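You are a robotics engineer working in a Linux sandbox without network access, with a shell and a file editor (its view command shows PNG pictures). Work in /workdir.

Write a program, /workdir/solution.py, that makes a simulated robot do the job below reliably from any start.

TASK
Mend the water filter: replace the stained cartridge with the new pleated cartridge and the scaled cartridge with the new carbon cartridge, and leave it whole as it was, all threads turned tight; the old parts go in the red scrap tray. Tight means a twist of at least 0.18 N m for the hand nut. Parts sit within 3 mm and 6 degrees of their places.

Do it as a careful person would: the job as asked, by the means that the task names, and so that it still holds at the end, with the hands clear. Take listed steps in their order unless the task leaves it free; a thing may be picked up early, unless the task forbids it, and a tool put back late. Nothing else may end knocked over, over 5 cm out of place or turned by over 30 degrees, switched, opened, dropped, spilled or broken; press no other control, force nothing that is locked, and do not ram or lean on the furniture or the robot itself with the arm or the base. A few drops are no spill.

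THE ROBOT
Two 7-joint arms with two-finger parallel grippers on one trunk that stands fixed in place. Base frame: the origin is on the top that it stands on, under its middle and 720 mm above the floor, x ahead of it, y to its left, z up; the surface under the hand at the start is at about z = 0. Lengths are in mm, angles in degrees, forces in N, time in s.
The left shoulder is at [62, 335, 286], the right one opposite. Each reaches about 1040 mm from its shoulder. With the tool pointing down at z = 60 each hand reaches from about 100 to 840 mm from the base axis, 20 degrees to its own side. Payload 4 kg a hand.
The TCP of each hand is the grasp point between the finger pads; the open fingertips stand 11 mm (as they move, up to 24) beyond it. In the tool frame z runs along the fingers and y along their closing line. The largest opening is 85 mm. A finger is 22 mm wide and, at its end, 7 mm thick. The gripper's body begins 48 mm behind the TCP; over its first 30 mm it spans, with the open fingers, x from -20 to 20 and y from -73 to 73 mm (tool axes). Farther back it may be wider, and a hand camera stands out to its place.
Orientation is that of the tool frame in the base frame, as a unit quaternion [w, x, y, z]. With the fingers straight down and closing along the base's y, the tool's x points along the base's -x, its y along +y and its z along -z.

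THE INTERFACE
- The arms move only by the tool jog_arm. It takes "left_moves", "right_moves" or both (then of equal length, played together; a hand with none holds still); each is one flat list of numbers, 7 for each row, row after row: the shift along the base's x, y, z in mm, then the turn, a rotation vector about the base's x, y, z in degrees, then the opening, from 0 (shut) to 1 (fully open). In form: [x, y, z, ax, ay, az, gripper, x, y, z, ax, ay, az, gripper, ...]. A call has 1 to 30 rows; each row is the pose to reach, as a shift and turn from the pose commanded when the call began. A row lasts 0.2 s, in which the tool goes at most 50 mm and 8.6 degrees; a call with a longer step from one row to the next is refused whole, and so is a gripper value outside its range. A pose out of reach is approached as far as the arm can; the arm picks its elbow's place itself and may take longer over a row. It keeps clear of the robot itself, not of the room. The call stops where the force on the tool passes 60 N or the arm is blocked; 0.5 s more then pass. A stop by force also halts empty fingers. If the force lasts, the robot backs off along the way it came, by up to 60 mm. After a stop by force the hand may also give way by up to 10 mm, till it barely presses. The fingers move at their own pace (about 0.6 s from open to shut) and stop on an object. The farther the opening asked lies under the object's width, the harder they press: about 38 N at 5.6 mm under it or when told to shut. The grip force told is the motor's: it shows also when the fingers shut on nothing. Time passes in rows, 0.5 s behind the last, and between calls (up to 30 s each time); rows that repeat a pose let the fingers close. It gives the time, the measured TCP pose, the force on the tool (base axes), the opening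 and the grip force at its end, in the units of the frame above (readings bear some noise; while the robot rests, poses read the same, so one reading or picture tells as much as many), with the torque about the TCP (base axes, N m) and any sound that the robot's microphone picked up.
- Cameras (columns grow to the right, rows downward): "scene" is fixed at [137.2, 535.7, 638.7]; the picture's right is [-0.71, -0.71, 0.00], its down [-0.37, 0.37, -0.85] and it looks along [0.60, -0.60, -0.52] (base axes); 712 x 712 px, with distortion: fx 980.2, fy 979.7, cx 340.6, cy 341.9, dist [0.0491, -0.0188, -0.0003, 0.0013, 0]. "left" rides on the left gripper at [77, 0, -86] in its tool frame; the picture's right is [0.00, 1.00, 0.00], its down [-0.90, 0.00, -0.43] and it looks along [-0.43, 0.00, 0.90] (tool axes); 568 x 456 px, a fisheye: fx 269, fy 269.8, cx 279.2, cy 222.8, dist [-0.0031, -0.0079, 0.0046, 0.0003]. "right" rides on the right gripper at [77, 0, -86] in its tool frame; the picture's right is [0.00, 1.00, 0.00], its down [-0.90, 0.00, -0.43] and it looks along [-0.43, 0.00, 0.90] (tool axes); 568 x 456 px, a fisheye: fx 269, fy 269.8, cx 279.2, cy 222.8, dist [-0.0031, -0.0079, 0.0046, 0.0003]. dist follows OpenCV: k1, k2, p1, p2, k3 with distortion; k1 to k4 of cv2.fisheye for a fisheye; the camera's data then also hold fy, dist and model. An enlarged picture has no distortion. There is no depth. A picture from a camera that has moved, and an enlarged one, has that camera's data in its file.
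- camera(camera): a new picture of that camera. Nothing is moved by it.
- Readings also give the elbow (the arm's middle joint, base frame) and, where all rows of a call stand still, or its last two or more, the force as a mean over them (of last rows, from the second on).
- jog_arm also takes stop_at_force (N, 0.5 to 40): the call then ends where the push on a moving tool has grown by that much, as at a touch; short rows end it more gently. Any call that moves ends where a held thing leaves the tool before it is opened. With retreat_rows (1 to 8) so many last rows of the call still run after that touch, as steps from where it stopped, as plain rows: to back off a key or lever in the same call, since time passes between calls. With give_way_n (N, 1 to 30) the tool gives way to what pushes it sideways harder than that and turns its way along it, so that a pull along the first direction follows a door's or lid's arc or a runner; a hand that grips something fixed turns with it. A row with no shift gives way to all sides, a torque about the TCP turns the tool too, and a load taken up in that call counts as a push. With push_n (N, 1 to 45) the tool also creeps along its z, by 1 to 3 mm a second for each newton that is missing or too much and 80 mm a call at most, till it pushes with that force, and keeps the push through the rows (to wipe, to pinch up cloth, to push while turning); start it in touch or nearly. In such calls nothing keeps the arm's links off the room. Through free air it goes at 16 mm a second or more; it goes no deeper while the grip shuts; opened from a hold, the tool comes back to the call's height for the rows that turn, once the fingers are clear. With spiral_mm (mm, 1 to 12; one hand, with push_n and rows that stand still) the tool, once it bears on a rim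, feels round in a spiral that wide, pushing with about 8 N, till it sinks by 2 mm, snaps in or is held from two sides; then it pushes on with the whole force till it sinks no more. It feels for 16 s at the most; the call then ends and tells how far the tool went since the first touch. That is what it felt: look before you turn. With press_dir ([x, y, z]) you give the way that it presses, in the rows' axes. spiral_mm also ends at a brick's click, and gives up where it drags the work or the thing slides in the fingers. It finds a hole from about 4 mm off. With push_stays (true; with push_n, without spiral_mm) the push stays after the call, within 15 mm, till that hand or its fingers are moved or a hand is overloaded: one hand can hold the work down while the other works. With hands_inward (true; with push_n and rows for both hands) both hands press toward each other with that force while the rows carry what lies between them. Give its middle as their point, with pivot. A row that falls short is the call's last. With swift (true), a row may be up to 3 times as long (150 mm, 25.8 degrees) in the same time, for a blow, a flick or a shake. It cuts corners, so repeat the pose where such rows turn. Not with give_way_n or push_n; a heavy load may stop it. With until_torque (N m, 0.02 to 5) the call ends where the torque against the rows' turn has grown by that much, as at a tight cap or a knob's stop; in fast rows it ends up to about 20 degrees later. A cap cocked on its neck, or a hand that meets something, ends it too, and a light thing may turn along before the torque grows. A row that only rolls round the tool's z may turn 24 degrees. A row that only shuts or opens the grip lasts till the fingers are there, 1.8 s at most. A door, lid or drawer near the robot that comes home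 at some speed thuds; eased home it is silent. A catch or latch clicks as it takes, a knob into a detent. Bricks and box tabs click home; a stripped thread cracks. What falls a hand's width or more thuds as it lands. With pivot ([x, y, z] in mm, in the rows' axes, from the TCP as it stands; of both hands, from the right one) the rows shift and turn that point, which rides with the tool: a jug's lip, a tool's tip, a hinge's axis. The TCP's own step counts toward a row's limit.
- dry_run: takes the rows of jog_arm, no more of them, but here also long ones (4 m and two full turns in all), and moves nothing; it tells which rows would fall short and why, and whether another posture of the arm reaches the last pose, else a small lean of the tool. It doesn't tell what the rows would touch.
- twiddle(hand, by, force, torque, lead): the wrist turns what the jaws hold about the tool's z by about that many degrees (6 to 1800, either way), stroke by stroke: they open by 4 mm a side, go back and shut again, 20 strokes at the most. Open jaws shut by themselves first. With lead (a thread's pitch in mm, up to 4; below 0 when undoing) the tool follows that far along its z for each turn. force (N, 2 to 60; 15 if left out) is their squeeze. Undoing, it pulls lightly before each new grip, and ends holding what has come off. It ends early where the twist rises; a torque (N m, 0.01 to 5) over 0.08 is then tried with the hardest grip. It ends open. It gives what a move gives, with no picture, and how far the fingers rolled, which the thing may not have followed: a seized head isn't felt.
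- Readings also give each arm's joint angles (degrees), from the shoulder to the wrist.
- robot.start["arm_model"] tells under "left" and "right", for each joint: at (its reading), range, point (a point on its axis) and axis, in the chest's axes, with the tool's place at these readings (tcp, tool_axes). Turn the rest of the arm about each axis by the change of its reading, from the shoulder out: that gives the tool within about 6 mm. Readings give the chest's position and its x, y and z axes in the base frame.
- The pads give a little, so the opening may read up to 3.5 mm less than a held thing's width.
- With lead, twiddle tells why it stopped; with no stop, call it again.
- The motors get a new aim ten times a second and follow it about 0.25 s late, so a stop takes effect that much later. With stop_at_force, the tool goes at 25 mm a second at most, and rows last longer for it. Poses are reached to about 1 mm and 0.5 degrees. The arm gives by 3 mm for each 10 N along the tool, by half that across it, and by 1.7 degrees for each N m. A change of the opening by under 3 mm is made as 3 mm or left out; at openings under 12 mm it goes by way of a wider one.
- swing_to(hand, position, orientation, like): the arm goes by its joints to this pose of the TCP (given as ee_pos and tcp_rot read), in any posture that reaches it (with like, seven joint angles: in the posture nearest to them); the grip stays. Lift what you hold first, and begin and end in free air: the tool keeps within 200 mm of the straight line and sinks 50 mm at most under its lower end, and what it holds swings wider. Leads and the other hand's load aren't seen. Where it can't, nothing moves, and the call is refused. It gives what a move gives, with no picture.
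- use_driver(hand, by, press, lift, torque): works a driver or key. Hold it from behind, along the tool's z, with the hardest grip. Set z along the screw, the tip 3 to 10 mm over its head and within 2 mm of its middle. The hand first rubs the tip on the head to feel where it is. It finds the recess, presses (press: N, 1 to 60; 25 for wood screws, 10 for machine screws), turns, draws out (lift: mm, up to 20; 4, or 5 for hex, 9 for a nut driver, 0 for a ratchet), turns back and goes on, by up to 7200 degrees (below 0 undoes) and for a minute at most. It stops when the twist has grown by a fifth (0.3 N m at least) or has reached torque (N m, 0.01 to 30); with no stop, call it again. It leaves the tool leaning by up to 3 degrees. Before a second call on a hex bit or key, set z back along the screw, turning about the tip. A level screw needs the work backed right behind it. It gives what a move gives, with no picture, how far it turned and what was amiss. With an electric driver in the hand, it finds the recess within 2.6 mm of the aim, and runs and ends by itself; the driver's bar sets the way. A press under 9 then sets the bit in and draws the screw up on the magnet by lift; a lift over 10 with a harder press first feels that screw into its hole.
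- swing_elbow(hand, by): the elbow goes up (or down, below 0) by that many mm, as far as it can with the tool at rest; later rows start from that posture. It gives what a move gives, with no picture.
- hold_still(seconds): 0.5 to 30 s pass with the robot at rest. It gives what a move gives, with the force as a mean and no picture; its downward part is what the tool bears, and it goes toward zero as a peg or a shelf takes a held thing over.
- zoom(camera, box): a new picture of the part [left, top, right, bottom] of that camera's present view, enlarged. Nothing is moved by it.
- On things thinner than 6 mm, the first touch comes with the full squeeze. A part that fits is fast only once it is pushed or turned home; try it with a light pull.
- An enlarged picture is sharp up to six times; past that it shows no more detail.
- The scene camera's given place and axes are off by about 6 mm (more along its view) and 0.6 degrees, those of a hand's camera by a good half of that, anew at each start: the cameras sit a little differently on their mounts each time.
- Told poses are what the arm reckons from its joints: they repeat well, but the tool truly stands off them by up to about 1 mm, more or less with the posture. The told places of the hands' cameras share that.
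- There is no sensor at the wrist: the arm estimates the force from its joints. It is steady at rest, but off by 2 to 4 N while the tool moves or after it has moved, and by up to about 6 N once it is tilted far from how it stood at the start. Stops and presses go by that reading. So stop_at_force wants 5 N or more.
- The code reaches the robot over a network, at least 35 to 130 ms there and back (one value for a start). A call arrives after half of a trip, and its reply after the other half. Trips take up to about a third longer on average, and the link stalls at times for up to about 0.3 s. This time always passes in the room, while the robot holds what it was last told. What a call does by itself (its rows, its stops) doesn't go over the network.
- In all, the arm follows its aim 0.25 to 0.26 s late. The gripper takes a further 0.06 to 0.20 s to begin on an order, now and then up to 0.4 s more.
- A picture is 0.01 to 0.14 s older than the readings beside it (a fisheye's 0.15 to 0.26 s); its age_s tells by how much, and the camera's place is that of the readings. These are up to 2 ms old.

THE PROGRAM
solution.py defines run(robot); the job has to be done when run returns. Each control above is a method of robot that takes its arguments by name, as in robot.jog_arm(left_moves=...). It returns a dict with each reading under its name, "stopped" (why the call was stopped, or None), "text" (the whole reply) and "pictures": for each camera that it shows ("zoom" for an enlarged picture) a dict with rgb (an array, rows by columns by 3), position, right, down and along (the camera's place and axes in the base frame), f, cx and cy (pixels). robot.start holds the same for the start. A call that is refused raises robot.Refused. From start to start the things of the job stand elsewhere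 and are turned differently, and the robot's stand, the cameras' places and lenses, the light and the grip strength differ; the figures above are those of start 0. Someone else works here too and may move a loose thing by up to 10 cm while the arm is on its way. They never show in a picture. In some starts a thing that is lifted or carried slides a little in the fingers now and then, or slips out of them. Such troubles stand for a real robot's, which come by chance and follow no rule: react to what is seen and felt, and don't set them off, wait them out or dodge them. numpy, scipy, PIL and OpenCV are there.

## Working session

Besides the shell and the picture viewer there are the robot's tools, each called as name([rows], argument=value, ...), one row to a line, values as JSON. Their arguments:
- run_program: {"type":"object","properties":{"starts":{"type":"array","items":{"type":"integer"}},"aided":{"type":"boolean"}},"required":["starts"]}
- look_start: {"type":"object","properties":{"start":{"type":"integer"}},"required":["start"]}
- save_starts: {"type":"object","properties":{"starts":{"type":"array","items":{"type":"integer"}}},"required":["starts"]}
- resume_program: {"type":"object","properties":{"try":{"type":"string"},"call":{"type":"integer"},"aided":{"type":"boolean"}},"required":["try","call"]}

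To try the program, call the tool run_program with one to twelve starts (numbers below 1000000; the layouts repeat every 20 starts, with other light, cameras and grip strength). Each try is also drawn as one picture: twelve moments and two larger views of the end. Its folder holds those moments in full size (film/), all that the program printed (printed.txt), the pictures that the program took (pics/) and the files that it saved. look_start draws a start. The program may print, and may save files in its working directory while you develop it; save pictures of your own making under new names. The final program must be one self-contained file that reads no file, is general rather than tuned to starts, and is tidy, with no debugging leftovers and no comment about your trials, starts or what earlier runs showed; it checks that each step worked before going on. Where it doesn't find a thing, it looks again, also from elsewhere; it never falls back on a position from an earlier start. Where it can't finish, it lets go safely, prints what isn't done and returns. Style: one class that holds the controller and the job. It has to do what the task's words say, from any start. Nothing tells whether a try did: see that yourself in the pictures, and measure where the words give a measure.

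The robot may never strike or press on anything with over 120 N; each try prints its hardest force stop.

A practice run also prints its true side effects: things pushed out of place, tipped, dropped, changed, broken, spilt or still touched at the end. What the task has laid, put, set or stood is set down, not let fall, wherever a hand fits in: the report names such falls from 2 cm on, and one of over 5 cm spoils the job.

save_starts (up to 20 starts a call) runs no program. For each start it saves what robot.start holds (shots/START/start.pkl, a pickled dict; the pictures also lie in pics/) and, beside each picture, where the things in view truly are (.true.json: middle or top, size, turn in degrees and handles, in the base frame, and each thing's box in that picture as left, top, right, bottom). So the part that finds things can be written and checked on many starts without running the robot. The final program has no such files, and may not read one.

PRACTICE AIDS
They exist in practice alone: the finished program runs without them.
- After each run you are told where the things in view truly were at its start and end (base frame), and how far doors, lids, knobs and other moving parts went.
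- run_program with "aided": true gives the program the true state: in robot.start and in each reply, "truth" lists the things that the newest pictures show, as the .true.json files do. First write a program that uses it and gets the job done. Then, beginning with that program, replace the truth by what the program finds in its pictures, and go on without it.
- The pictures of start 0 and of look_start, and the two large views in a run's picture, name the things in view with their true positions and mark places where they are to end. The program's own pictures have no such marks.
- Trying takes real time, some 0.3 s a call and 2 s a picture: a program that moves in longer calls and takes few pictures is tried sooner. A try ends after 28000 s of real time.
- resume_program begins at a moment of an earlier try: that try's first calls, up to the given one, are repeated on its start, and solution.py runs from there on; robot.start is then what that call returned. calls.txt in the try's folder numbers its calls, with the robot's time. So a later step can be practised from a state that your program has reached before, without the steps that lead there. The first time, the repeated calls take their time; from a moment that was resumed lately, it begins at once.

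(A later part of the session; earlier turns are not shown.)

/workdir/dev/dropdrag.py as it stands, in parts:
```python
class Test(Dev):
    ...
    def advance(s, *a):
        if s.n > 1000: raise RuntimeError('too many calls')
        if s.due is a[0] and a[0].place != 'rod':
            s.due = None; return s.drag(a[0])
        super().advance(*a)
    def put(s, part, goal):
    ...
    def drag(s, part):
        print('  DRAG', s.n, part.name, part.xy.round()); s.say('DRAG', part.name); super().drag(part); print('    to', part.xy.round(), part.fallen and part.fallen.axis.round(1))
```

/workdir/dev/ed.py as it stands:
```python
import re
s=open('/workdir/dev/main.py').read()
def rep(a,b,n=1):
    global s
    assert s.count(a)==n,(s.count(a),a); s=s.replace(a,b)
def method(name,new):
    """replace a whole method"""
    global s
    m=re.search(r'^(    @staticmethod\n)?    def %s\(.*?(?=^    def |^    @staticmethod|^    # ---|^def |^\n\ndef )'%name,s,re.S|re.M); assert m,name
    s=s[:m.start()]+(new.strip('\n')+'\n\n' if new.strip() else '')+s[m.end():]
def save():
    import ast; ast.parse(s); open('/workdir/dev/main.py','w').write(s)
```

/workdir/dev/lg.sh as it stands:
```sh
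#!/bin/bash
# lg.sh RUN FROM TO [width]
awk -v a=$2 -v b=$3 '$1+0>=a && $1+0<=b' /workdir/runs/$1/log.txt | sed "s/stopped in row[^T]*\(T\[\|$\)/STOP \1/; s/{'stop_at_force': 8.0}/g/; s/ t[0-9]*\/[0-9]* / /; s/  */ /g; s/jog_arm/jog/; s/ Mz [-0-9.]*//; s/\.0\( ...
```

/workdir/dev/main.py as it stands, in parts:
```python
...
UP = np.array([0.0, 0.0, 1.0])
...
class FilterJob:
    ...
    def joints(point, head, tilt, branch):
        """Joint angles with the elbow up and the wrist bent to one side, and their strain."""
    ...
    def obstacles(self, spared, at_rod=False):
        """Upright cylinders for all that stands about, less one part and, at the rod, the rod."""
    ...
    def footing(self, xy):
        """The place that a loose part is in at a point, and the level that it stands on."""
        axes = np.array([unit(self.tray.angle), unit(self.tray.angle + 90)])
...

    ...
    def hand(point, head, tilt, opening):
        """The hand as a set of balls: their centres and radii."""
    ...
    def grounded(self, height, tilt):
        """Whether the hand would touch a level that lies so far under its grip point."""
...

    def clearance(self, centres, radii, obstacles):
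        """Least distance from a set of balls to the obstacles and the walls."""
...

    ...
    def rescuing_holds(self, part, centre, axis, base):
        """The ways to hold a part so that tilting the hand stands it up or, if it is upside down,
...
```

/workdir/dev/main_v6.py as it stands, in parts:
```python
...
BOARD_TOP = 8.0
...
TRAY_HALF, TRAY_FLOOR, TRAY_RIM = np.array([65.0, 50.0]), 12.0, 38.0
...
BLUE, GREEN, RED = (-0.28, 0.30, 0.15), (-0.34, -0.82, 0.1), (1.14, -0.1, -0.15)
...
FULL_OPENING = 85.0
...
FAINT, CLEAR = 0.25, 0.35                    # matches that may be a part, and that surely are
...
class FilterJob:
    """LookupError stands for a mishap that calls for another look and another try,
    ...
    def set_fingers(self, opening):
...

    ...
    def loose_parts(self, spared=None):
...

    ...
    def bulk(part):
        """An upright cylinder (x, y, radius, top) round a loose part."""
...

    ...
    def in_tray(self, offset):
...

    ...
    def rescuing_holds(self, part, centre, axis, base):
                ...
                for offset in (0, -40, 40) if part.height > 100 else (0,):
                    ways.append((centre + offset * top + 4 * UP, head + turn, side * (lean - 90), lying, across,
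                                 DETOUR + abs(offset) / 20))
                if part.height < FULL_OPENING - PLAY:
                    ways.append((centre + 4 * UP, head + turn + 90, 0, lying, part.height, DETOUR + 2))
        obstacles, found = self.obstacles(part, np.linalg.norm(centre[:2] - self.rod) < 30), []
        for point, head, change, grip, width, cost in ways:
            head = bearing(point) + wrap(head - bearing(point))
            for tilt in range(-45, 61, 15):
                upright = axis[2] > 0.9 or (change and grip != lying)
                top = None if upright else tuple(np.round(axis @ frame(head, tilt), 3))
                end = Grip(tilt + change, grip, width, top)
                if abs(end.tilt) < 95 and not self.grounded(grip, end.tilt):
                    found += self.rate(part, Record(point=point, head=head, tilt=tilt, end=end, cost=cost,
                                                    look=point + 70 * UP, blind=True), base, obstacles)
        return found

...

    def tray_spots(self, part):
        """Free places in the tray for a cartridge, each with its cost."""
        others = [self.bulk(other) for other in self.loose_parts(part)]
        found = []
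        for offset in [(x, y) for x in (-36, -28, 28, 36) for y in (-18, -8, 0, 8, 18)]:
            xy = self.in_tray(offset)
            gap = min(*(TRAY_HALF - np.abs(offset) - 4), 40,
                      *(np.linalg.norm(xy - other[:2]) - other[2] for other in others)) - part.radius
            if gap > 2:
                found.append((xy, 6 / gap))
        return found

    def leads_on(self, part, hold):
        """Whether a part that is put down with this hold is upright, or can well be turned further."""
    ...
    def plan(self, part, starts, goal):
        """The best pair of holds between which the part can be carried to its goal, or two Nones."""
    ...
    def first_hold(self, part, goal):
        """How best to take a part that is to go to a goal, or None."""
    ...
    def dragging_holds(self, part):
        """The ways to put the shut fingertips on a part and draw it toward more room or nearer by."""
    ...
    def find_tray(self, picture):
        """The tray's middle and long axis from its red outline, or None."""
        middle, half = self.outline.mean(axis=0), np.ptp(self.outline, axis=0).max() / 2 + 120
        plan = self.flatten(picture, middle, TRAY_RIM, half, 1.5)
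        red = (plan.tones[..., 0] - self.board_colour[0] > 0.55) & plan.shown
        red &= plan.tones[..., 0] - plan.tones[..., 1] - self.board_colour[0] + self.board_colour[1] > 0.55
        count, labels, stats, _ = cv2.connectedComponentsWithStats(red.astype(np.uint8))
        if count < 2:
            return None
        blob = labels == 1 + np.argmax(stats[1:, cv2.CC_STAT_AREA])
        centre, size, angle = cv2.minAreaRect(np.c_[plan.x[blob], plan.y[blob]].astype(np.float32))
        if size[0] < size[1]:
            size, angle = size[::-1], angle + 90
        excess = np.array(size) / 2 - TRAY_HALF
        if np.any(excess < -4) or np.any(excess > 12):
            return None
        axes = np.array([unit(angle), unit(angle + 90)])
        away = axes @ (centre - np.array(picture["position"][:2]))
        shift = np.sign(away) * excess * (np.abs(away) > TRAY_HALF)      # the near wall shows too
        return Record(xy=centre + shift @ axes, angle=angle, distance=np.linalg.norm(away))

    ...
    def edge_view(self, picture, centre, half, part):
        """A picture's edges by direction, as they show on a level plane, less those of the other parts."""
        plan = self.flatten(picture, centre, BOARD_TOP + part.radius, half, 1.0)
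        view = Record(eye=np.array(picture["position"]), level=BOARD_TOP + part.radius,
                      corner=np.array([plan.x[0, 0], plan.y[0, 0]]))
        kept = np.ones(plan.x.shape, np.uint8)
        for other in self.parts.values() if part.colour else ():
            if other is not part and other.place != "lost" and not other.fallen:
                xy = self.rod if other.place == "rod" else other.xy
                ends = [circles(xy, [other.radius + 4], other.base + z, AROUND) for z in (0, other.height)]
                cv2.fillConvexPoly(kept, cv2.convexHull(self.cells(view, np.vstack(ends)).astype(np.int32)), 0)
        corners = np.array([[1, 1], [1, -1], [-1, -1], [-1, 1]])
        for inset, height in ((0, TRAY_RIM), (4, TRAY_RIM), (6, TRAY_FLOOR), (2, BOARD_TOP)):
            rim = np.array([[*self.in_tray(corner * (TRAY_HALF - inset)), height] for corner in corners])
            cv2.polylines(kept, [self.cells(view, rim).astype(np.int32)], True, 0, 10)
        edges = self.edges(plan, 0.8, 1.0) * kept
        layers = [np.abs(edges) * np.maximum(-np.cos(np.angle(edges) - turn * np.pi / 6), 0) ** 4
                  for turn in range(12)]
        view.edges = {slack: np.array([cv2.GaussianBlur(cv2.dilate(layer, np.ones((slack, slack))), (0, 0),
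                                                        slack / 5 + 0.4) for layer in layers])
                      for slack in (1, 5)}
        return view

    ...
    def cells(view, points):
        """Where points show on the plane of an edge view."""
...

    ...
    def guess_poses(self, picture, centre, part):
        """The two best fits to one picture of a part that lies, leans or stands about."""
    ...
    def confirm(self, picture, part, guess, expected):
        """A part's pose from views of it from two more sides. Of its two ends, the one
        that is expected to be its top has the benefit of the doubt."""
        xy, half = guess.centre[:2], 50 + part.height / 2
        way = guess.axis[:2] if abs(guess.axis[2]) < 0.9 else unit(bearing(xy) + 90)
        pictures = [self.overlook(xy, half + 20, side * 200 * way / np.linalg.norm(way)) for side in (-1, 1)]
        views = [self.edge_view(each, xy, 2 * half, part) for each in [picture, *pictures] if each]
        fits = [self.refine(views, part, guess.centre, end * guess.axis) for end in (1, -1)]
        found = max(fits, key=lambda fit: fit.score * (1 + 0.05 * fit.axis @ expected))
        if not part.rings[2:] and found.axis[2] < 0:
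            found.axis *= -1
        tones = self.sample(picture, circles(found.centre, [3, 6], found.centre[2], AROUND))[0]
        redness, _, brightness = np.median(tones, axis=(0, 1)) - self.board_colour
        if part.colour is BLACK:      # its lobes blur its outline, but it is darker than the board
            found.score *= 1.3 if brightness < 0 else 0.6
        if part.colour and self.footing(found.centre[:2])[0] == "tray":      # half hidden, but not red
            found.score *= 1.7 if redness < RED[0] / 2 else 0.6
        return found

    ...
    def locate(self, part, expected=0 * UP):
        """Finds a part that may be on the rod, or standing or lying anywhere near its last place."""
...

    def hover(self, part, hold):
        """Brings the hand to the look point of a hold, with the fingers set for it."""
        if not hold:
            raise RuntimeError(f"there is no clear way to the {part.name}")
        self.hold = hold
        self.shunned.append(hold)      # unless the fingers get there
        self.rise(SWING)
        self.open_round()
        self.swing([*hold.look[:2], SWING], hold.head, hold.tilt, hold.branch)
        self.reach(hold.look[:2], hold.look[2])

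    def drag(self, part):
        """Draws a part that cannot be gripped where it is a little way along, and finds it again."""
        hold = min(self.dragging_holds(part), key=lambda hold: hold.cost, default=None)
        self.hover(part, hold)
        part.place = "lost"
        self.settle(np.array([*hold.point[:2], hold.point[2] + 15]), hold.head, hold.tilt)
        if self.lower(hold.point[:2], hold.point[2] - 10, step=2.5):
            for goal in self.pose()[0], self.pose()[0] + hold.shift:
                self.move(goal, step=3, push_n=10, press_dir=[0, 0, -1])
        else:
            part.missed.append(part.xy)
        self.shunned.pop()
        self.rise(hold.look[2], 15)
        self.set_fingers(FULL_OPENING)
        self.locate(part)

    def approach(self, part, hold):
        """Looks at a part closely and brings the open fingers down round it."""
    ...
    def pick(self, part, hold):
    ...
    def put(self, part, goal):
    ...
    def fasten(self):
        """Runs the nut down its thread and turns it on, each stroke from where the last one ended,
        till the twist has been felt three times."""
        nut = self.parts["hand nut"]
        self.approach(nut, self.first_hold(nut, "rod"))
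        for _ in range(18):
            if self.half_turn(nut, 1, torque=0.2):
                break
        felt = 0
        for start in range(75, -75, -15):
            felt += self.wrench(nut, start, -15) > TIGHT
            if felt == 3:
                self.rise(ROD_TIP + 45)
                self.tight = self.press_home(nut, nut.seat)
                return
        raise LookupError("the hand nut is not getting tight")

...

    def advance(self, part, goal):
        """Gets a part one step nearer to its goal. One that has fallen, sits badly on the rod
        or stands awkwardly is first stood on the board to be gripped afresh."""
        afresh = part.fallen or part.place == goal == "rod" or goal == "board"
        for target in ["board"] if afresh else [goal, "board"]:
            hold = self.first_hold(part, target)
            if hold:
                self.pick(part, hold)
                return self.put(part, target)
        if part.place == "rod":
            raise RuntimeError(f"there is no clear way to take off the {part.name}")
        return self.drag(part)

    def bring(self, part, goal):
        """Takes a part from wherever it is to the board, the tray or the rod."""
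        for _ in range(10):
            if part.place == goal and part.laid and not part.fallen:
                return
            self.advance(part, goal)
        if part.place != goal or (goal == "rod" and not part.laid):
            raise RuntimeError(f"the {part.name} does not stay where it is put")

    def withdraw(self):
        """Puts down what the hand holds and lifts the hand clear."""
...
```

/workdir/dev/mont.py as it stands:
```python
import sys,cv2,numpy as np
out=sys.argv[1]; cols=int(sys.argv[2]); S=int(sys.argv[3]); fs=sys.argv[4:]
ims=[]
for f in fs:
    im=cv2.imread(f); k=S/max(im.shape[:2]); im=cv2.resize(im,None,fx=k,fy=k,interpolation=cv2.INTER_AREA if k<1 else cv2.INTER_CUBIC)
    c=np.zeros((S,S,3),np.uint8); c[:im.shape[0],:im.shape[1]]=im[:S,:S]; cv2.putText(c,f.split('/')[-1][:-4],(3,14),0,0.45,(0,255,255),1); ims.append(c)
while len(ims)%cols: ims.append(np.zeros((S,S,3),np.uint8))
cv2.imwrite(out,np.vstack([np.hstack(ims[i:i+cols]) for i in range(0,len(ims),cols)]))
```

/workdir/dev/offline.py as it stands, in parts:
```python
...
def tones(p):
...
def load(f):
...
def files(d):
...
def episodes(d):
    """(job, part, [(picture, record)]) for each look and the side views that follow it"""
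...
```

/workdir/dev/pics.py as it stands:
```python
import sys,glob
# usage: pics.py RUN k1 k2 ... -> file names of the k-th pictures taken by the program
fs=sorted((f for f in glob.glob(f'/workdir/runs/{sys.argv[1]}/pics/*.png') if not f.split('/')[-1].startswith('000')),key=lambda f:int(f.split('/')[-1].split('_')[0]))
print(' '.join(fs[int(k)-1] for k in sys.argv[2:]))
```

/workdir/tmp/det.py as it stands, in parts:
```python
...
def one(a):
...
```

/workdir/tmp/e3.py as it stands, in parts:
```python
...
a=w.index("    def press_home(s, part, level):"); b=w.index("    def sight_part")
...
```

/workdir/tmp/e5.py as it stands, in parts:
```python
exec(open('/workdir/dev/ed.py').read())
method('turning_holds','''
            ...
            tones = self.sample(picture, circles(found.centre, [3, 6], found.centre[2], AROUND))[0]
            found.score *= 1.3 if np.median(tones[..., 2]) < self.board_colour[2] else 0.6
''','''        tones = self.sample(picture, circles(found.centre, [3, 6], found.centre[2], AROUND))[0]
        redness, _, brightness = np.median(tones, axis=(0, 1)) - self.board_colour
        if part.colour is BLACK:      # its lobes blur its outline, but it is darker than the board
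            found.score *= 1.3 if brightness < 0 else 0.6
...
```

run_program(starts=[60,76,74,79,80], aided=true)

```text
start 60: the program ran to its end; ended at 1186 s after 426 calls; force stops 0; side effects: wf bowl on the floor; picture: runs/029_start60/film.png
truly, at the start (base frame, mm): new pleated cartridge middle [500.0, 25.0, 32.0], turned -177.0 degrees; new carbon cartridge middle [431.0, 6.0, 32.0], turned 45.0 degrees; filter bowl middle [640.0, 15.0, 85.0], turned -180.0 degrees; sealing collar middle [640.0, 15.0, 142.0], turned 180.0 degrees; hand nut middle [640.0, 15.0, 160.0], turned -180.0 degrees; stained cartridge middle [640.0, 15.0, 62.0], turned -180.0 degrees; scaled cartridge middle [640.0, 15.0, 109.0], turned -180.0 degrees; red scrap tray top [830.0, 15.0, 12.0], turned -180.0 degrees; water filter leaflet middle [655.0, -328.0, 133.0], turned 180.0 degrees; blue work board middle [640.0, -35.0, 4.0], turned -180.0 degrees; water filter foot middle [640.0, 15.0, 90.0], turned -180.0 degrees
truly, at the end (base frame, mm): new pleated cartridge middle [495.0, 26.0, 32.0], turned -171.0 degrees; new carbon cartridge middle [431.0, 6.0, 32.0], turned 45.0 degrees; filter bowl middle [309.0, 705.0, -692.0], turned 139.0 degrees; sealing collar middle [540.0, 102.0, 16.0], turned 166.0 degrees; hand nut middle [433.0, -101.0, 18.0], turned -115.0 degrees; stained cartridge middle [640.0, 14.0, 62.0], turned 180.0 degrees; scaled cartridge middle [640.0, 14.0, 109.0], turned 179.0 degrees; red scrap tray top [830.0, 15.0, 12.0], turned 180.0 degrees; water filter foot middle [640.0, 15.0, 90.0], turned -180.0 degrees; blue work board middle [640.0, -35.0, 4.0], turned -180.0 degrees; red scrap tray middle [830.0, 15.0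, 23.0], turned 180.0 degrees; water filter leaflet middle [657.0, -336.0, 133.0], turned -179.0 degrees
DROP 88 hand nut [571. -24. 212.]
Trying again: dropped.
  DRAG 98 hand nut [570. -25.]
    to [572. -27.] None
  DRAG 117 hand nut [572. -27.]
  at 137 hand nut board [570. -28.] [-0.9 -0.4 -0. ] T [571 -27  25] 90
    to [570. -28.] [-0.9 -0.4 -0. ]
  DRAG 137 hand nut [570. -28.]
  at 155 hand nut board [546. -37.] [-0. -0. -1.] T [547 -37  18] 180
    to [546. -37.] [-0. -0. -1.]
  at 183 hand nut board [ 440. -101.] [-0.8 -0.7  0. ] T [ 440 -101   26] 90
DROP 244 filter bowl [511.  69. 301.]
Trying again: dropped.
  at 302 filter bowl board [ 501. -253.] [1. 0. 0.] T [ 309  705 -692] 90
  DRAG 302 filter bowl [ 501. -253.]
  at 354 filter bowl board [638.  11.] [ 0.   0.1 -1. ] T [ 309  705 -692] 90
    to [638.  11.] [ 0.   0.1 -1. ]
Trying again: the fingers did not close on the filter bowl.
  at 426 filter bowl board [ 806. -246.] [-1.  -0.1 -0.1] T [ 309  705 -692] 90
  DRAG 426 filter bowl [ 806. -246.]
Giving up: there is no clear way to the filter bowl.
Not done: the stained cartridge is not in the tray; the scaled cartridge is not in the tray; the new pleated cartridge is not in its place; the new carbon cartridge is not in its place; the hand nut is not in its place; the sealing collar is not in its place; the filter bowl is not in its place; the hand nut is not tight on its seat.
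calls 426 clock 1185.4 real 1610 twists [-0.07] presses []

start 76: the program ran to its end; ended at 1457 s after 603 calls; force stops 0; side effects: none; picture: runs/029_start76/film.png
truly, at the start (base frame, mm): new pleated cartridge middle [275.0, -100.0, 32.0], turned -87.0 degrees; new carbon cartridge middle [273.0, -216.0, 32.0], turned 176.0 degrees; filter bowl middle [285.0, 40.0, 85.0], turned -90.0 degrees; sealing collar middle [285.0, 40.0, 142.0], turned -90.0 degrees; hand nut middle [285.0, 40.0, 160.0], turned -90.0 degrees; stained cartridge middle [285.0, 40.0, 62.0], turned -90.0 degrees; scaled cartridge middle [285.0, 40.0, 109.0], turned -90.0 degrees; red scrap tray top [285.0, 230.0, 12.0], turned -90.0 degrees; red scrap tray middle [285.0, 230.0, 23.0], turned -90.0 degrees; water filter foot middle [285.0, 40.0, 90.0], turned -90.0 degrees; blue work board middle [335.0, 40.0, 4.0], turned -90.0 degrees; water filter leaflet middle [627.0, 40.0, 133.0], turned -90.0 degrees
truly, at the end (base frame, mm): new pleated cartridge middle [285.0, 40.0, 62.0], turned -63.0 degrees; new carbon cartridge middle [285.0, 40.0, 109.0], turned 175.0 degrees; filter bowl middle [285.0, 40.0, 84.0], turned -92.0 degrees; sealing collar middle [285.0, 40.0, 142.0], turned -85.0 degrees; hand nut middle [285.0, 39.0, 160.0], turned -141.0 degrees; stained cartridge middle [286.0, 207.0, 36.0], turned -69.0 degrees; scaled cartridge middle [289.0, 260.0, 36.0], turned -161.0 degrees; red scrap tray top [285.0, 233.0, 12.0], turned -89.0 degrees; red scrap tray middle [285.0, 233.0, 23.0], turned -89.0 degrees; water filter foot middle [285.0, 39.0, 90.0], turned -91.0 degrees; blue work board middle [335.0, 40.0, 4.0], turned -90.0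 degrees; purple towel middle [259.0, 590.0, 13.0], its own corners [[326.0, 419.0, 7.0], [392.0, 682.0, 3.0], [161.0, 758.0, 5.0], [125.0, 502.0, 3.0]], 53% lying open
DROP 152 scaled cartridge [285. 184. 240.]
Trying again: dropped.
  at 165 scaled cartridge tray [306. 209.] [ 0.2 -1.   0. ] T [307 210  33] 90
  DRAG 165 scaled cartridge [306. 209.]
  at 185 scaled cartridge tray [283. 243.] [ 0.2 -1.   0. ] T [284 244  32] 90
    to [283. 243.] [ 0.2 -1.   0. ]
DROP 220 scaled cartridge [307. 146. 239.]
Trying again: dropped.
  at 233 scaled cartridge board [376. 130.] [0.9 0.5 0. ] T [377 132  28] 90
  DRAG 233 scaled cartridge [376. 130.]
  at 256 scaled cartridge board [365. 153.] [0.9 0.5 0. ] T [364 155  29] 90
    to [365. 153.] [0.9 0.5 0. ]
The filter is mended.
calls 603 clock 1457.2 real 2110 twists [-0.03, 0.23, 0.34, 0.32, 0.56] presses [-0.4, -0.4, -0.6, -0.0, 0.6, -0.2]

start 74: the program ran to its end; ended at 735 s after 306 calls; force stops 0; side effects: wf old carbon was dropped, not set down; picture: runs/029_start74/film.png
truly, at the start (base frame, mm): new pleated cartridge middle [469.0, 20.0, 32.0], turned -41.0 degrees; new carbon cartridge middle [428.0, -60.0, 32.0], turned -82.0 degrees; filter bowl middle [640.0, 15.0, 85.0], turned -180.0 degrees; sealing collar middle [640.0, 15.0, 142.0], turned 180.0 degrees; hand nut middle [640.0, 15.0, 160.0], turned -180.0 degrees; stained cartridge middle [640.0, 15.0, 62.0], turned -180.0 degrees; scaled cartridge middle [640.0, 15.0, 109.0], turned 180.0 degrees; red scrap tray top [830.0, 15.0, 12.0], turned -180.0 degrees; water filter leaflet middle [610.0, -333.0, 133.0], turned 179.0 degrees; water filter foot middle [640.0, 15.0, 90.0], turned -180.0 degrees; blue work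 board middle [640.0, -35.0, 4.0], turned -180.0 degrees
truly, at the end (base frame, mm): new pleated cartridge middle [469.0, 20.0, 31.0], turned -41.0 degrees; new carbon cartridge middle [428.0, -60.0, 31.0], turned -82.0 degrees; filter bowl middle [362.0, 83.0, 63.0], turned 123.0 degrees; sealing collar middle [361.0, -114.0, 15.0], turned -177.0 degrees; hand nut middle [526.0, 96.0, 18.0], turned 173.0 degrees; stained cartridge middle [641.0, 15.0, 62.0], turned -180.0 degrees; scaled cartridge middle [861.0, 14.0, 33.0], turned 174.0 degrees; red scrap tray top [830.0, 15.0, 12.0], turned -180.0 degrees; red scrap tray middle [830.0, 15.0, 23.0], turned -180.0 degrees; water filter foot middle [640.0, 15.0, 90.0], turned -180.0 degrees; blue work board middle [640.0, -35.0, 4.0], turned 180.0 degrees; water filter leaflet middle [610.0, -333.0, 133.0], turned 179.0 degrees
DROP 165 scaled cartridge [793.  14. 239.]
Trying again: dropped.
  DRAG 174 scaled cartridge [817.  12.]
    to [855.  15.] None
DROP 203 scaled cartridge [855.  14. 239.]
Trying again: dropped.
  at 217 scaled cartridge tray [854.  13.] [-0.1 -1.   0. ] T [851  14  33] 90
  DRAG 217 scaled cartridge [854.  13.]
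  at 234 scaled cartridge tray [844.  15.] [-0.1 -1.   0. ] T [842  16  32] 90
    to [844.  15.] [-0.1 -1.   0. ]
  DRAG 234 scaled cartridge [844.  15.]
  at 252 scaled cartridge tray [815.  19.] [0.1 1.  0. ] T [814  19  33] 90
    to [815.  19.] [0.1 1.  0. ]
  DRAG 252 scaled cartridge [815.  19.]
  at 269 scaled cartridge tray [815.  19.] [0.1 1.  0. ] T [814  19  33] 90
    to [815.  19.] [0.1 1.  0. ]
  DRAG 269 scaled cartridge [815.  19.]
  at 306 scaled cartridge lost [815.  19.] None T [861  14  33] 90
Giving up: the scaled cartridge is not to be found.
Not done: the stained cartridge is not in the tray; the scaled cartridge is not in the tray; the new pleated cartridge is not in its place; the new carbon cartridge is not in its place; the hand nut is not in its place; the sealing collar is not in its place; the filter bowl is not in its place; the hand nut is not tight on its seat.
calls 306 clock 735.0 real 1023 twists [-0.11] presses []

start 79: the program ran to its end; ended at 1530 s after 627 calls; force stops 0; side effects: wf old carbon was dropped, not set down; picture: runs/029_start79/film.png
truly, at the start (base frame, mm): new pleated cartridge middle [288.0, -205.0, 32.0], turned -179.0 degrees; new carbon cartridge middle [378.0, -174.0, 32.0], turned 118.0 degrees; filter bowl middle [285.0, 40.0, 85.0], turned -90.0 degrees; sealing collar middle [285.0, 40.0, 142.0], turned -90.0 degrees; hand nut middle [285.0, 40.0, 160.0], turned -90.0 degrees; stained cartridge middle [285.0, 40.0, 62.0], turned -90.0 degrees; scaled cartridge middle [285.0, 40.0, 109.0], turned -90.0 degrees; red scrap tray top [285.0, 230.0, 12.0], turned -90.0 degrees; water filter foot middle [285.0, 40.0, 90.0], turned -90.0 degrees; red scrap tray middle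 [285.0, 230.0, 23.0], turned -90.0 degrees; blue work board middle [335.0, 40.0, 4.0], turned -90.0 degrees; water filter leaflet middle [635.0, 45.0, 133.0], turned -91.0 degrees
truly, at the end (base frame, mm): new pleated cartridge middle [286.0, 40.0, 62.0], turned 179.0 degrees; new carbon cartridge middle [286.0, 39.0, 109.0], turned 100.0 degrees; filter bowl middle [286.0, 40.0, 84.0], turned -90.0 degrees; sealing collar middle [286.0, 40.0, 142.0], turned -53.0 degrees; hand nut middle [286.0, 40.0, 160.0], turned -65.0 degrees; stained cartridge middle [286.0, 202.0, 36.0], turned -82.0 degrees; scaled cartridge middle [286.0, 258.0, 36.0], turned 117.0 degrees; red scrap tray top [285.0, 229.0, 12.0], turned -90.0 degrees; red scrap tray middle [285.0, 229.0, 23.0], turned -90.0 degrees; water filter foot middle [286.0, 40.0, 90.0], turned -90.0 degrees; blue work board middle [335.0, 40.0, 4.0], turned -90.0 degrees; purple towel middle [259.0, 590.0, 13.0], its own corners [[326.0, 419.0, 7.0], [392.0, 682.0, 3.0], [161.0, 758.0, 5.0], [125.0, 502.0, 3.0]], 53% lying open
DROP 82 hand nut [346. -15. 211.]
Trying again: dropped.
  at 96 hand nut board [371.  -7.] [0.9 0.4 0. ] T [370  -7  26] 90
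  DRAG 96 hand nut [371.  -7.]
  at 114 hand nut board [398.  -1.] [-0. -0. -1.] T [397  -1  18] 180
    to [398.  -1.] [-0. -0. -1.]
  at 143 hand nut board [429. -32.] [0.7 0.7 0. ] T [428 -32  25] 90
DROP 229 scaled cartridge [288. 212. 238.]
Trying again: dropped.
  at 242 scaled cartridge tray [269. 211.] [-0.4 -0.9  0. ] T [268 211  32] 90
  DRAG 242 scaled cartridge [269. 211.]
  at 262 scaled cartridge tray [268. 256.] [0.4 0.9 0. ] T [267 256  33] 90
    to [268. 256.] [0.4 0.9 0. ]
  DRAG 262 scaled cartridge [268. 256.]
  at 282 scaled cartridge tray [279. 227.] [0.4 0.9 0. ] T [278 226  32] 90
    to [279. 227.] [0.4 0.9 0. ]
Trying again: the new carbon cartridge is not where it was.
The filter is mended.
calls 627 clock 1530.1 real 2144 twists [-0.02, 0.26, 0.41, 0.51] presses [0.0, 0.0, 0.0, -0.0, 0.6, -0.2]

start 80: the program ran to its end; ended at 1489 s after 673 calls; force stops 0; side effects: none; picture: runs/029_start80/film.png
truly, at the start (base frame, mm): new pleated cartridge middle [500.0, 25.0, 32.0], turned -177.0 degrees; new carbon cartridge middle [431.0, 6.0, 32.0], turned 45.0 degrees; filter bowl middle [640.0, 15.0, 85.0], turned -180.0 degrees; sealing collar middle [640.0, 15.0, 142.0], turned 180.0 degrees; hand nut middle [640.0, 15.0, 160.0], turned -180.0 degrees; stained cartridge middle [640.0, 15.0, 62.0], turned -180.0 degrees; scaled cartridge middle [640.0, 15.0, 109.0], turned -180.0 degrees; red scrap tray top [830.0, 15.0, 12.0], turned -180.0 degrees; water filter leaflet middle [655.0, -328.0, 133.0], turned 180.0 degrees; blue work board middle [640.0, -35.0, 4.0], turned -180.0 degrees; water filter foot middle [640.0, 15.0, 90.0], turned -180.0 degrees
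truly, at the end (base frame, mm): new pleated cartridge middle [641.0, 14.0, 62.0], turned -139.0 degrees; new carbon cartridge middle [641.0, 14.0, 109.0], turned 88.0 degrees; filter bowl middle [641.0, 14.0, 84.0], turned 180.0 degrees; sealing collar middle [640.0, 14.0, 142.0], turned 46.0 degrees; hand nut middle [640.0, 15.0, 160.0], turned 139.0 degrees; stained cartridge middle [800.0, 15.0, 36.0], turned -130.0 degrees; scaled cartridge middle [854.0, 14.0, 36.0], turned 156.0 degrees; red scrap tray top [830.0, 15.0, 12.0], turned 180.0 degrees; water filter foot middle [640.0, 15.0, 90.0], turned -179.0 degrees; red scrap tray middle [830.0, 15.0, 23.0], turned 180.0 degrees; blue work board middle [640.0, -35.0, 4.0], turned 180.0 degrees
DROP 104 sealing collar [627.  24. 211.]
Trying again: dropped.
  DRAG 113 sealing collar [537.  89.]
    to [537.  90.] None
Trying again: the sealing collar is not where it was.
DROP 370 sealing collar [556.  25. 213.]
Trying again: dropped.
  at 379 sealing collar board [530.  71.] [-0. -0. -1.] T [530  71  16] 180
  DRAG 379 sealing collar [530.  71.]
  at 395 sealing collar board [530.  71.] [-0. -0. -1.] T [530  71  16] 180
    to [530.  71.] [-0. -0. -1.]
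  at 422 sealing collar board [461.  88.] [0.7 0.7 0. ] T [460  88  28] 90
Trying again: the sealing collar is not on its seat.
The filter is mended.
calls 673 clock 1488.7 real 2199 twists [-0.03, 0.26, 0.37, 0.49] presses [-0.5, -0.3, -0.3, 3.8, -0.3, 0.2, -0.4]
```

```bash
cd /workdir; dev/lg.sh 029_start74 280 306 170 | grep -E "SEARCH|GUESS|FALLEN" | head -8; grep -E "HEARD|LOCATED|=====" runs/029_start79/log.txt | awk '$1>225 && $1<350' | cut -c1-150; cat > tmp/t_one.py <<'E'
import sys; sys.path.insert(0,'/workdir/dev')
from offline import *
for run,name,xy,ax in (('029_start74','scaled cartridge',(815,19),(.1,1,0)),('029_start74','scaled cartridge',(844,15),(.1,1,0))):
    j,p,_=[e for e in episodes('/workdir/runs/'+run) if e[1].name==name][-1]; ax=np.array(ax,float); ax/=np.linalg.norm(ax)
    p.xy=np.array(xy,float); p.place,p.base=j.footing(p.xy); c=np.r_[p.xy,p.base+p.radius]
    print(j.tray,len(j.rescuing_holds(p,c,ax,p.base)))
    for tilt in (15,30,45,60):
        pt=c+4*UP; head=-5.7; cs,rs=j.hand(pt,head,tilt,63); ob=j.obstacles(p)
        cl=[j.clearance(cs[i:i+1],rs[i:i+1],ob) for i in range(len(cs))]
        print(tilt,j.grounded(25,tilt),np.argmin(cl),round(min(cl),1),[[round(j.joints(np.r_[pt[:2],z],head,tilt,b)[1],1) for z in(37,239,270)] for b in(1,-1)])
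E
OMP_NUM_THREADS=1 python3 tmp/t_one.py; python3 dev/mont.py tmp/m1.png 3 400 $(python3 dev/pics.py 029_start74 $(dev/lg.sh 029_start74 280 306 | grep "SEARCH .* 21.0" | head -1 | awk '{print $3, $3+2,$3+3}'))
```

```text
282 SEARCH 44 21.0 [855.65 12.01] sc 0.45
286 SEARCH 46 21.0 [862.65 20.01] sc 0.45
290 SEARCH 48 21.0 [860.73 33.09] sc 0.34
290 GUESS 48 scaled cartridge [949.5 127.26 39.87] [0.88 0.03 0.47] sc 0.25 T[861, 14] z[4, 62] tilt90 yaw174.0
294 FALLEN scaled cartridge [951.67 126.07 34.19] [0.87 0. 0.49] sc 0.14 T[861, 14] z[4, 62] tilt90 yaw174.0
296 SEARCH 51 21.0 [668.65 67.01] sc 0.16
298 SEARCH 52 21.0 [643.57 26.09] sc 0.24
300 SEARCH 53 21.0 [446.65 -54.99] sc 0.22
230 HEARD 230 : thud None [288. 212. 238.] None
242 LOCATED scaled cartridge tray [268.76 211.09] 12.0 [-0.43 -0.9   0.  ] T[268.0, 211.0] z[7.0, 58.0] tilt90 yaw155.0
262 LOCATED scaled cartridge tray [267.55 256.26] 12.0 [0.43 0.9  0.  ] T[267.0, 256.0] z[4.0, 62.0] tilt90 yaw-25.0
282 LOCATED scaled cartridge tray [278.56 226.7 ] 12.0 [0.42 0.91 0.01] T[278.0, 226.0] z[7.0, 58.0] tilt90 yaw-24.0
307 LOCATED scaled cartridge board [359.34 -86.07] 8.0 None T[359.0, -86.0] z[8.0, 55.0] tilt0 yaw126.0
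332 LOCATED scaled cartridge tray [287.2  258.05] 12.0 None T[286.0, 258.0] z[12.0, 59.0] tilt0 yaw117.0
332 ===== ('stained cartridge', 'tray')
namespace(xy=array([831.73,  14.2 ]), angle=180.0, distance=np.float64(120.78652326089477)) 0
15 False 0 0.7 [[inf, inf, inf], [inf, inf, inf]]
30 False 1 0.3 [[np.float64(0.3), np.float64(0.6), np.float64(0.8)], [inf, inf, inf]]
45 False 20 -25.6 [[np.float64(1.1), np.float64(0.3), np.float64(0.2)], [np.float64(1.4), np.float64(3.1), np.float64(3.4)]]
60 False 20 -46.8 [[np.float64(3.4), np.float64(1.3), np.float64(1.0)], [np.float64(0.2), np.float64(0.7), np.float64(0.9)]]
namespace(xy=array([831.73,  14.2 ]), angle=180.0, distance=np.float64(120.78652326089477)) 0
15 False 1 4.3 [[inf, inf, inf], [inf, inf, inf]]
30 False 1 4.0 [[np.float64(0.5), inf, inf], [inf, inf, inf]]
45 False 21 -9.2 [[np.float64(0.8), np.float64(0.3), np.float64(0.3)], [np.float64(1.8), np.float64(3.5), np.float64(3.8)]]
60 False 21 -46.2 [[np.float64(3.0), np.float64(1.1), np.float64(0.8)], [np.float64(0.3), np.float64(0.9), np.float64(1.1)]]
```

View /workdir/tmp/m1.png

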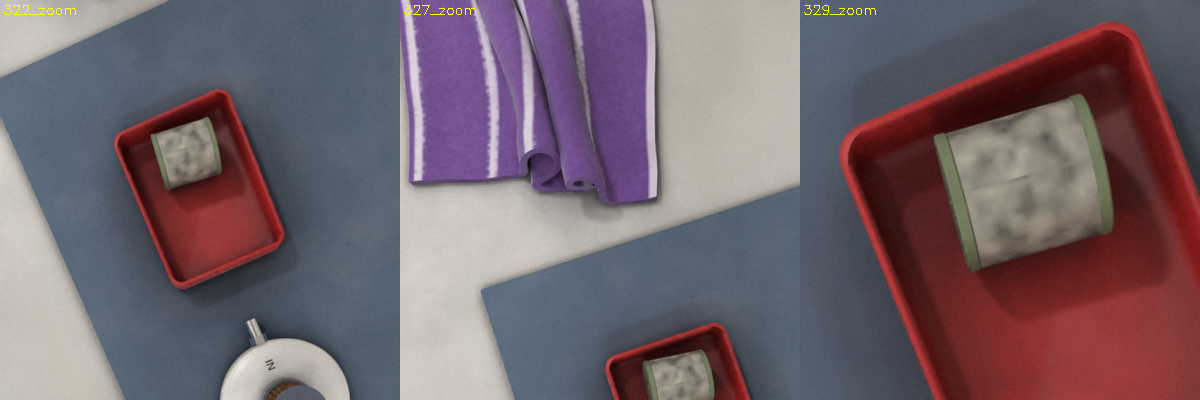

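```bash
cd /workdir; cat > tmp/e6.py <<'E'
exec(open('/workdir/dev/ed.py').read())
rep('''    @staticmethod
    def edges(plan''','''    def reddish(self, tones):
        """Which cells have the tray's colour."""
        apart = tones - self.board_colour
        return (apart[..., 0] > RED[0] / 2) & (np.abs(apart[..., 1] - RED[1]) < 0.45)

    @staticmethod
    def edges(plan''')
rep('''        red = (plan.tones[..., 0] - self.board_colour[0] > 0.55) & plan.shown
        red &= plan.tones[..., 0] - plan.tones[..., 1] - self.board_colour[0] + self.board_colour[1] > 0.55
''','''        red = self.reddish(plan.tones) & plan.shown
''')
rep('''        """A picture's edges by direction, as they show on a level plane, less those of the other parts."""''',
    '''        """A picture's edges by direction, as they show on a level plane, less those of the other things."""''')
rep('''        corners = np.array([[1, 1], [1, -1], [-1, -1], [-1, 1]])
        for inset, height in ((0, TRAY_RIM), (4, TRAY_RIM), (6, TRAY_FLOOR), (2, BOARD_TOP)):
            rim = np.array([[*self.in_tray(corner * (TRAY_HALF - inset)), height] for corner in corners])
            cv2.polylines(kept, [self.cells(view, rim).astype(np.int32)], True, 0, 10)
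''','''        plan.tones[cv2.dilate(self.reddish(plan.tones).astype(np.uint8), np.ones((2, 2))) > 0] = self.board_colour
        corners = np.array([[*self.in_tray(TRAY_HALF * (x, y)), z]
                            for x in (-1, 1) for y in (-1, 1) for z in (BOARD_TOP, TRAY_RIM)])
        cv2.polylines(kept, [cv2.convexHull(self.cells(view, corners).astype(np.int32))], True, 0, 10)
''')
rep('''        redness, _, brightness = np.median(tones, axis=(0, 1)) - self.board_colour
''','')
rep('''            found.score *= 1.3 if brightness < 0 else 0.6
        if part.colour and self.footing(found.centre[:2])[0] == "tray":      # half hidden, but not red
            found.score *= 1.7 if redness < RED[0] / 2 else 0.6
''','''            found.score *= 1.3 if np.median(tones[..., 2]) < self.board_colour[2] else 0.6
        if part.colour and self.footing(found.centre[:2])[0] == "tray":      # half hidden, but not red
            found.score *= 1.5 if np.mean(self.reddish(tones)) < 0.3 else 0.6
''')
rep("for tilt in range(-45, 61, 15):","for tilt in np.arange(-45, 61, 7.5):")
method('tray_spots','''
    def tray_spots(self, part):
        """The roomiest places in the tray for a cartridge, each with its cost."""
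        others = [self.bulk(other) for other in self.loose_parts(part)]
        found = []
        for offset in [(x, y) for x in (-36, -28, 28, 36) for y in (-18, -8, 0, 8, 18)]:
            xy = self.in_tray(offset)
            gap = min(*(TRAY_HALF - np.abs(offset) - 4), 40,
                      *(np.linalg.norm(xy - other[:2]) - other[2] for other in others)) - part.radius
            if gap > -20:
                found.append((xy, 6 / gap if gap > 2 else 12 - gap))
        return found
''')
method('advance','''
    def advance(self, part, goal):
        """Gets a part one step nearer to its goal, and tells whether there was a way to. One that
        has fallen, sits badly on the rod or stands awkwardly is first stood on the board."""
        afresh = part.fallen or part.place == goal == "rod" or goal == "board"
        for target in ["board"] if afresh else [goal, "board"]:
            hold = self.first_hold(part, target)
            if hold:
                self.pick(part, hold)
                self.put(part, target)
                return True
        doubtful = part.fallen and part.fallen.score < CLEAR
        return part.place != "rod" and not doubtful and self.drag(part)
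''')
method('bring','''
    def bring(self, part, goal):
        """Takes a part from wherever it is to the board, the tray or the rod."""
        for _ in range(8):
            done = part.place == goal and part.laid and not part.fallen
            if done or not self.advance(part, goal):
                break
        if part.place != goal or (goal != "tray" and part.fallen) or (goal == "rod" and not part.laid):
            raise RuntimeError(f"there is no way to bring the {part.name} to the {goal}")
''')
rep('''        if not hold:
            raise RuntimeError(f"there is no clear way to the {part.name}")
        self.hold = hold
        self.shunned''','''        self.hold = hold
        self.shunned''')
rep("def hover(self, part, hold):","def hover(self, hold):")
rep("self.hover(part, hold)","self.hover(hold)",2)
rep('''        """Draws a part that cannot be gripped where it is a little way along, and finds it again."""
        hold = min(self.dragging_holds(part), key=lambda hold: hold.cost, default=None)
''','''        """Draws a part that cannot be gripped a little way along. Tells whether it could be reached."""
        hold = min(self.dragging_holds(part), key=lambda hold: hold.cost, default=None)
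        if not hold:
            return False
''')
rep('''        self.set_fingers(FULL_OPENING)
        self.locate(part)
''','''        self.set_fingers(FULL_OPENING)
        self.locate(part)
        return True
''')
rep('''        self.approach(nut, self.first_hold(nut, "rod"))''','''        hold = self.first_hold(nut, "rod")
        if not hold:
            raise RuntimeError("there is no clear way to the hand nut")
        self.approach(nut, hold)''')
save()
for f in ('drop','dropdrag'):
    d=open(f'/workdir/dev/{f}.py').read()
    d=d.replace("        super().advance(*a)","        return super().advance(*a)").replace("super().drag(part); print('    to', part.xy.round(), part.fallen and part.fallen.axis.round(1))","r = super().drag(part); print('    to', part.xy.round(), part.fallen and part.fallen.axis.round(1)); return r").replace("return s.drag(a[0])","return s.drag(a[0]) or True")
    open(f'/workdir/dev/{f}.py','w').write(d)
E
python3 tmp/e6.py
cat > tmp/t_tray.py <<'E'
import sys; sys.path.insert(0,'/workdir/dev')
from offline import *
import main_v6
for run in ('029_start74','029_start79','029_start76','028_start76','027_start75'):
    for j,p,rs in episodes('/workdir/runs/'+run):
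        t=rs[0]['T'].get(p.name)
        if not t or not 20<t['tilt']<160 or j.footing(np.array(t['centre'][:2]))[0]!='tray' or np.linalg.norm(rs[0]['centre']-t['centre'][:2])>140: continue
        pic=load(rs[0]['file']); gs=list(j.guess_poses(pic,rs[0]['centre'],p)); side=[load(r['file']) for r in rs[1:] if len(r['args'])==2][:2]
        j.overlook=lambda *a:side.pop(0) if side else None
        f=gs and j.confirm(pic,p,gs[0],0*UP)
        print(run,t['centre'],[(g.centre.round(),round(float(g.score),2)) for g in gs],f and (f.centre.round(),f.axis,round(float(f.score),2)),flush=True)
# the tray finder, old against new
d=[]
for run in sorted(glob.glob('/workdir/runs/02[6-9]*')):
    E=episodes(run)
    if not E: continue
    j=E[0][0]
    for f in files(run)[:3]:
        pic=load(f); a=j.find_tray(pic); b=main_v6.FilterJob.find_tray(j,pic)
        d.append((a is None,b is None) if not(a and b) else round(float(np.linalg.norm(a.xy-b.xy)),0))
import collections; print(collections.Counter(d))
E
OMP_NUM_THREADS=1 python3 tmp/t_tray.py; OMP_NUM_THREADS=1 python3 tmp/det.py 2>&1 | tail -4
```

```text
029_start74 [851.0, 14.0, 33.0] [(array([856.,  13.,  25.]), 0.51), (array([725., -12.,  33.]), 0.27)] (array([855.,  13.,  28.]), array([-0.06, -1.  ,  0.01]), 0.72)
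029_start74 [842.0, 16.0, 32.0] [(array([845.,  15.,  25.]), 0.48), (array([724., -11.,  32.]), 0.27)] (array([845.,  15.,  29.]), array([-0.1 , -0.99,  0.02]), 0.61)
029_start74 [814.0, 19.0, 33.0] [(array([818.,  17.,  25.]), 0.5), (array([724., -12.,  31.]), 0.26)] (array([818.,  18.,  29.]), array([-0.1, -1. ,  0. ]), 0.64)
029_start74 [814.0, 19.0, 33.0] [(array([819.,  17.,  25.]), 0.49), (array([722., -12.,  28.]), 0.25)] (array([818.,  18.,  28.]), array([-0.1 , -0.99,  0.02]), 0.66)
029_start74 [861.0, 14.0, 33.0] [(array([866.,  12.,  25.]), 0.49), (array([722., -12.,  33.]), 0.25)] (array([866.,  13.,  24.]), array([-0.11, -0.99,  0.01]), 0.72)
029_start79 [268.0, 211.0, 32.0] [(array([268., 213.,  25.]), 0.51)] (array([269., 212.,  31.]), array([0.42, 0.91, 0.03]), 0.63)
029_start79 [267.0, 256.0, 33.0] [(array([268., 259.,  25.]), 0.49), (array([302., 123.,  26.]), 0.26)] (array([268., 257.,  33.]), array([0.42, 0.91, 0.05]), 0.58)
029_start79 [278.0, 226.0, 32.0] [(array([278., 227.,  25.]), 0.55)] (array([279., 227.,  32.]), array([0.42, 0.91, 0.04]), 0.64)
029_start76 [307.0, 210.0, 33.0] [(array([308., 212.,  26.]), 0.45), (array([301., 120.,  26.]), 0.27)] (array([307., 210.,  33.]), array([-0.19,  0.98,  0.02]), 0.55)
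029_start76 [284.0, 244.0, 32.0] [(array([284., 245.,  27.]), 0.46), (array([303., 123.,  33.]), 0.26)] (array([284., 244.,  30.]), array([-0.19,  0.98,  0.02]), 0.59)
028_start76 [294.0, 197.0, 32.0] [(array([294., 200.,  24.]), 0.45)] (array([294., 198.,  32.]), array([ 0.98, -0.19,  0.02]), 0.6)
027_start75 [302.0, 225.0, 32.0] [(array([304., 227.,  26.]), 0.47), (array([302., 120.,  27.]), 0.26)] (array([304., 226.,  31.]), array([0.32, 0.95, 0.04]), 0.64)
Counter({(True, True): 44, 0.0: 31, 1.0: 10, 2.0: 8})
0 t0 off1 err1 sc0.69 > 4 2° 0.48 | 1 t90 off68 err1 sc0.62 > 2 0° 0.52 | 3 t90 off317 err355 sc0.34 FALSE [635.  15.  83.] | 3 t90 off0 err2 sc0.57 > 3 1° 0.64 | 5 t100 off84 err14 sc0.34 > 4 0° 0.37 | 5 t100 off0 err2 sc0.37 > 2 0° 0.38 | 6 t90 off9 err3 sc0.41 > 1 2° 0.42 | 8 t94 off127 err1 sc0.54 > 5 172° 0.44 | 8 t94 off0 err5 sc0.58 > 2 1° 0.55 | 10 t95 off99 err3 sc0.49 > 4 1° 0.53 | 12 t90 off96 err2 sc0.50 > 2 1° 0.52 | 13 t90 off6 err3 sc0.56 > 2 1° 0.48 | 15 t0 off0 err2 sc0.67 > 4 1° 0.47 | 16 t90 off104 err3 sc0.49 > 1 0° 0.50 | 17 t90 off6 err0 sc0.52 > 3 172° 0.54 | 18 t180 off4 err2 sc0.52 > 3 1° 0.48 | 19 t90 off31 err3 sc0.53 > 2 1° 0.49 | 20 t180 off3 err2 sc0.52 > 3 2° 0.47 | 22 t90 off67 err5 sc0.44 > 3 1° 0.39 | 24 t105 off45 err24 sc0.33 > 26 162° 0.30 | 25 t0 off4 err6 sc0.58 > 3 1° 0.47 | 26 t90 off179 err88 sc0.00 FALSE [0. 0. 0.] | 26 t90 off0 err2 sc0.43 > 2 1° 0.38 | 28 t91 off194 err353 sc0.38 FALSE [410. -17.  64.] | 28 t91 off0 err1 sc0.52 > 2 2° 0.49 | 29 t90 off0 err1 sc0.54 > 2 1° 0.46 | 30 t0 off4 err2 sc0.65 > 4 0° 0.44 | 32 t90 off80 err4 sc0.41 > 3 1° 0.43 | 34 t90 off41 err4 sc0.42 > 2 2° 0.40 | 35 t0 off4 err2 sc0.64 > 3 1° 0.44 | 37 t90 off52 err2 sc0.56 > 1 1° 0.45 | 40 t90 off75 err3 sc0.47 > 3 1° 0.40 | 41 t90 off73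 err1 sc0.43 > 3 0° 0.42 | 42 t180 off4 err4 sc0.46 > 3 1° 0.45 | 43 t91 off30 err3 sc0.48 > 3 1° 0.44 | 44 t180 off6 err3 sc0.51 > 3 1° 0.48 | 45 t0 off1 err2 sc0.63 > 3 0° 0.46 | 46 t105 off56 err3 sc0.43 > 3 1° 0.38 | 48 t180 off154 err261 sc0.32 FALSE [282.  37.  88.] | 48 t180 off0 err4 sc0.34 > 4 1° 0.33 | 50 t90 off79 err6 sc0.39 > 3 0° 0.38 | 53 t90 off60 err1 sc0.42 > 4 2° 0.43 | 54 t90 off35 err7 sc0.47 > 2 4° 0.50 | 54 t90 off93 err1 sc0.39 > 1 4° 0.53 | 55 t0 off0 err1 sc0.67 > 2 1° 0.44 | 56 t51 off33 err42 sc0.46 FALSE [459.  90.  41.] | 56 t51 off202 err182 sc0.28 FALSE [638.  20.  92.] | 58 t90 off25 err3 sc0.50 > 8 13° 0.47
```

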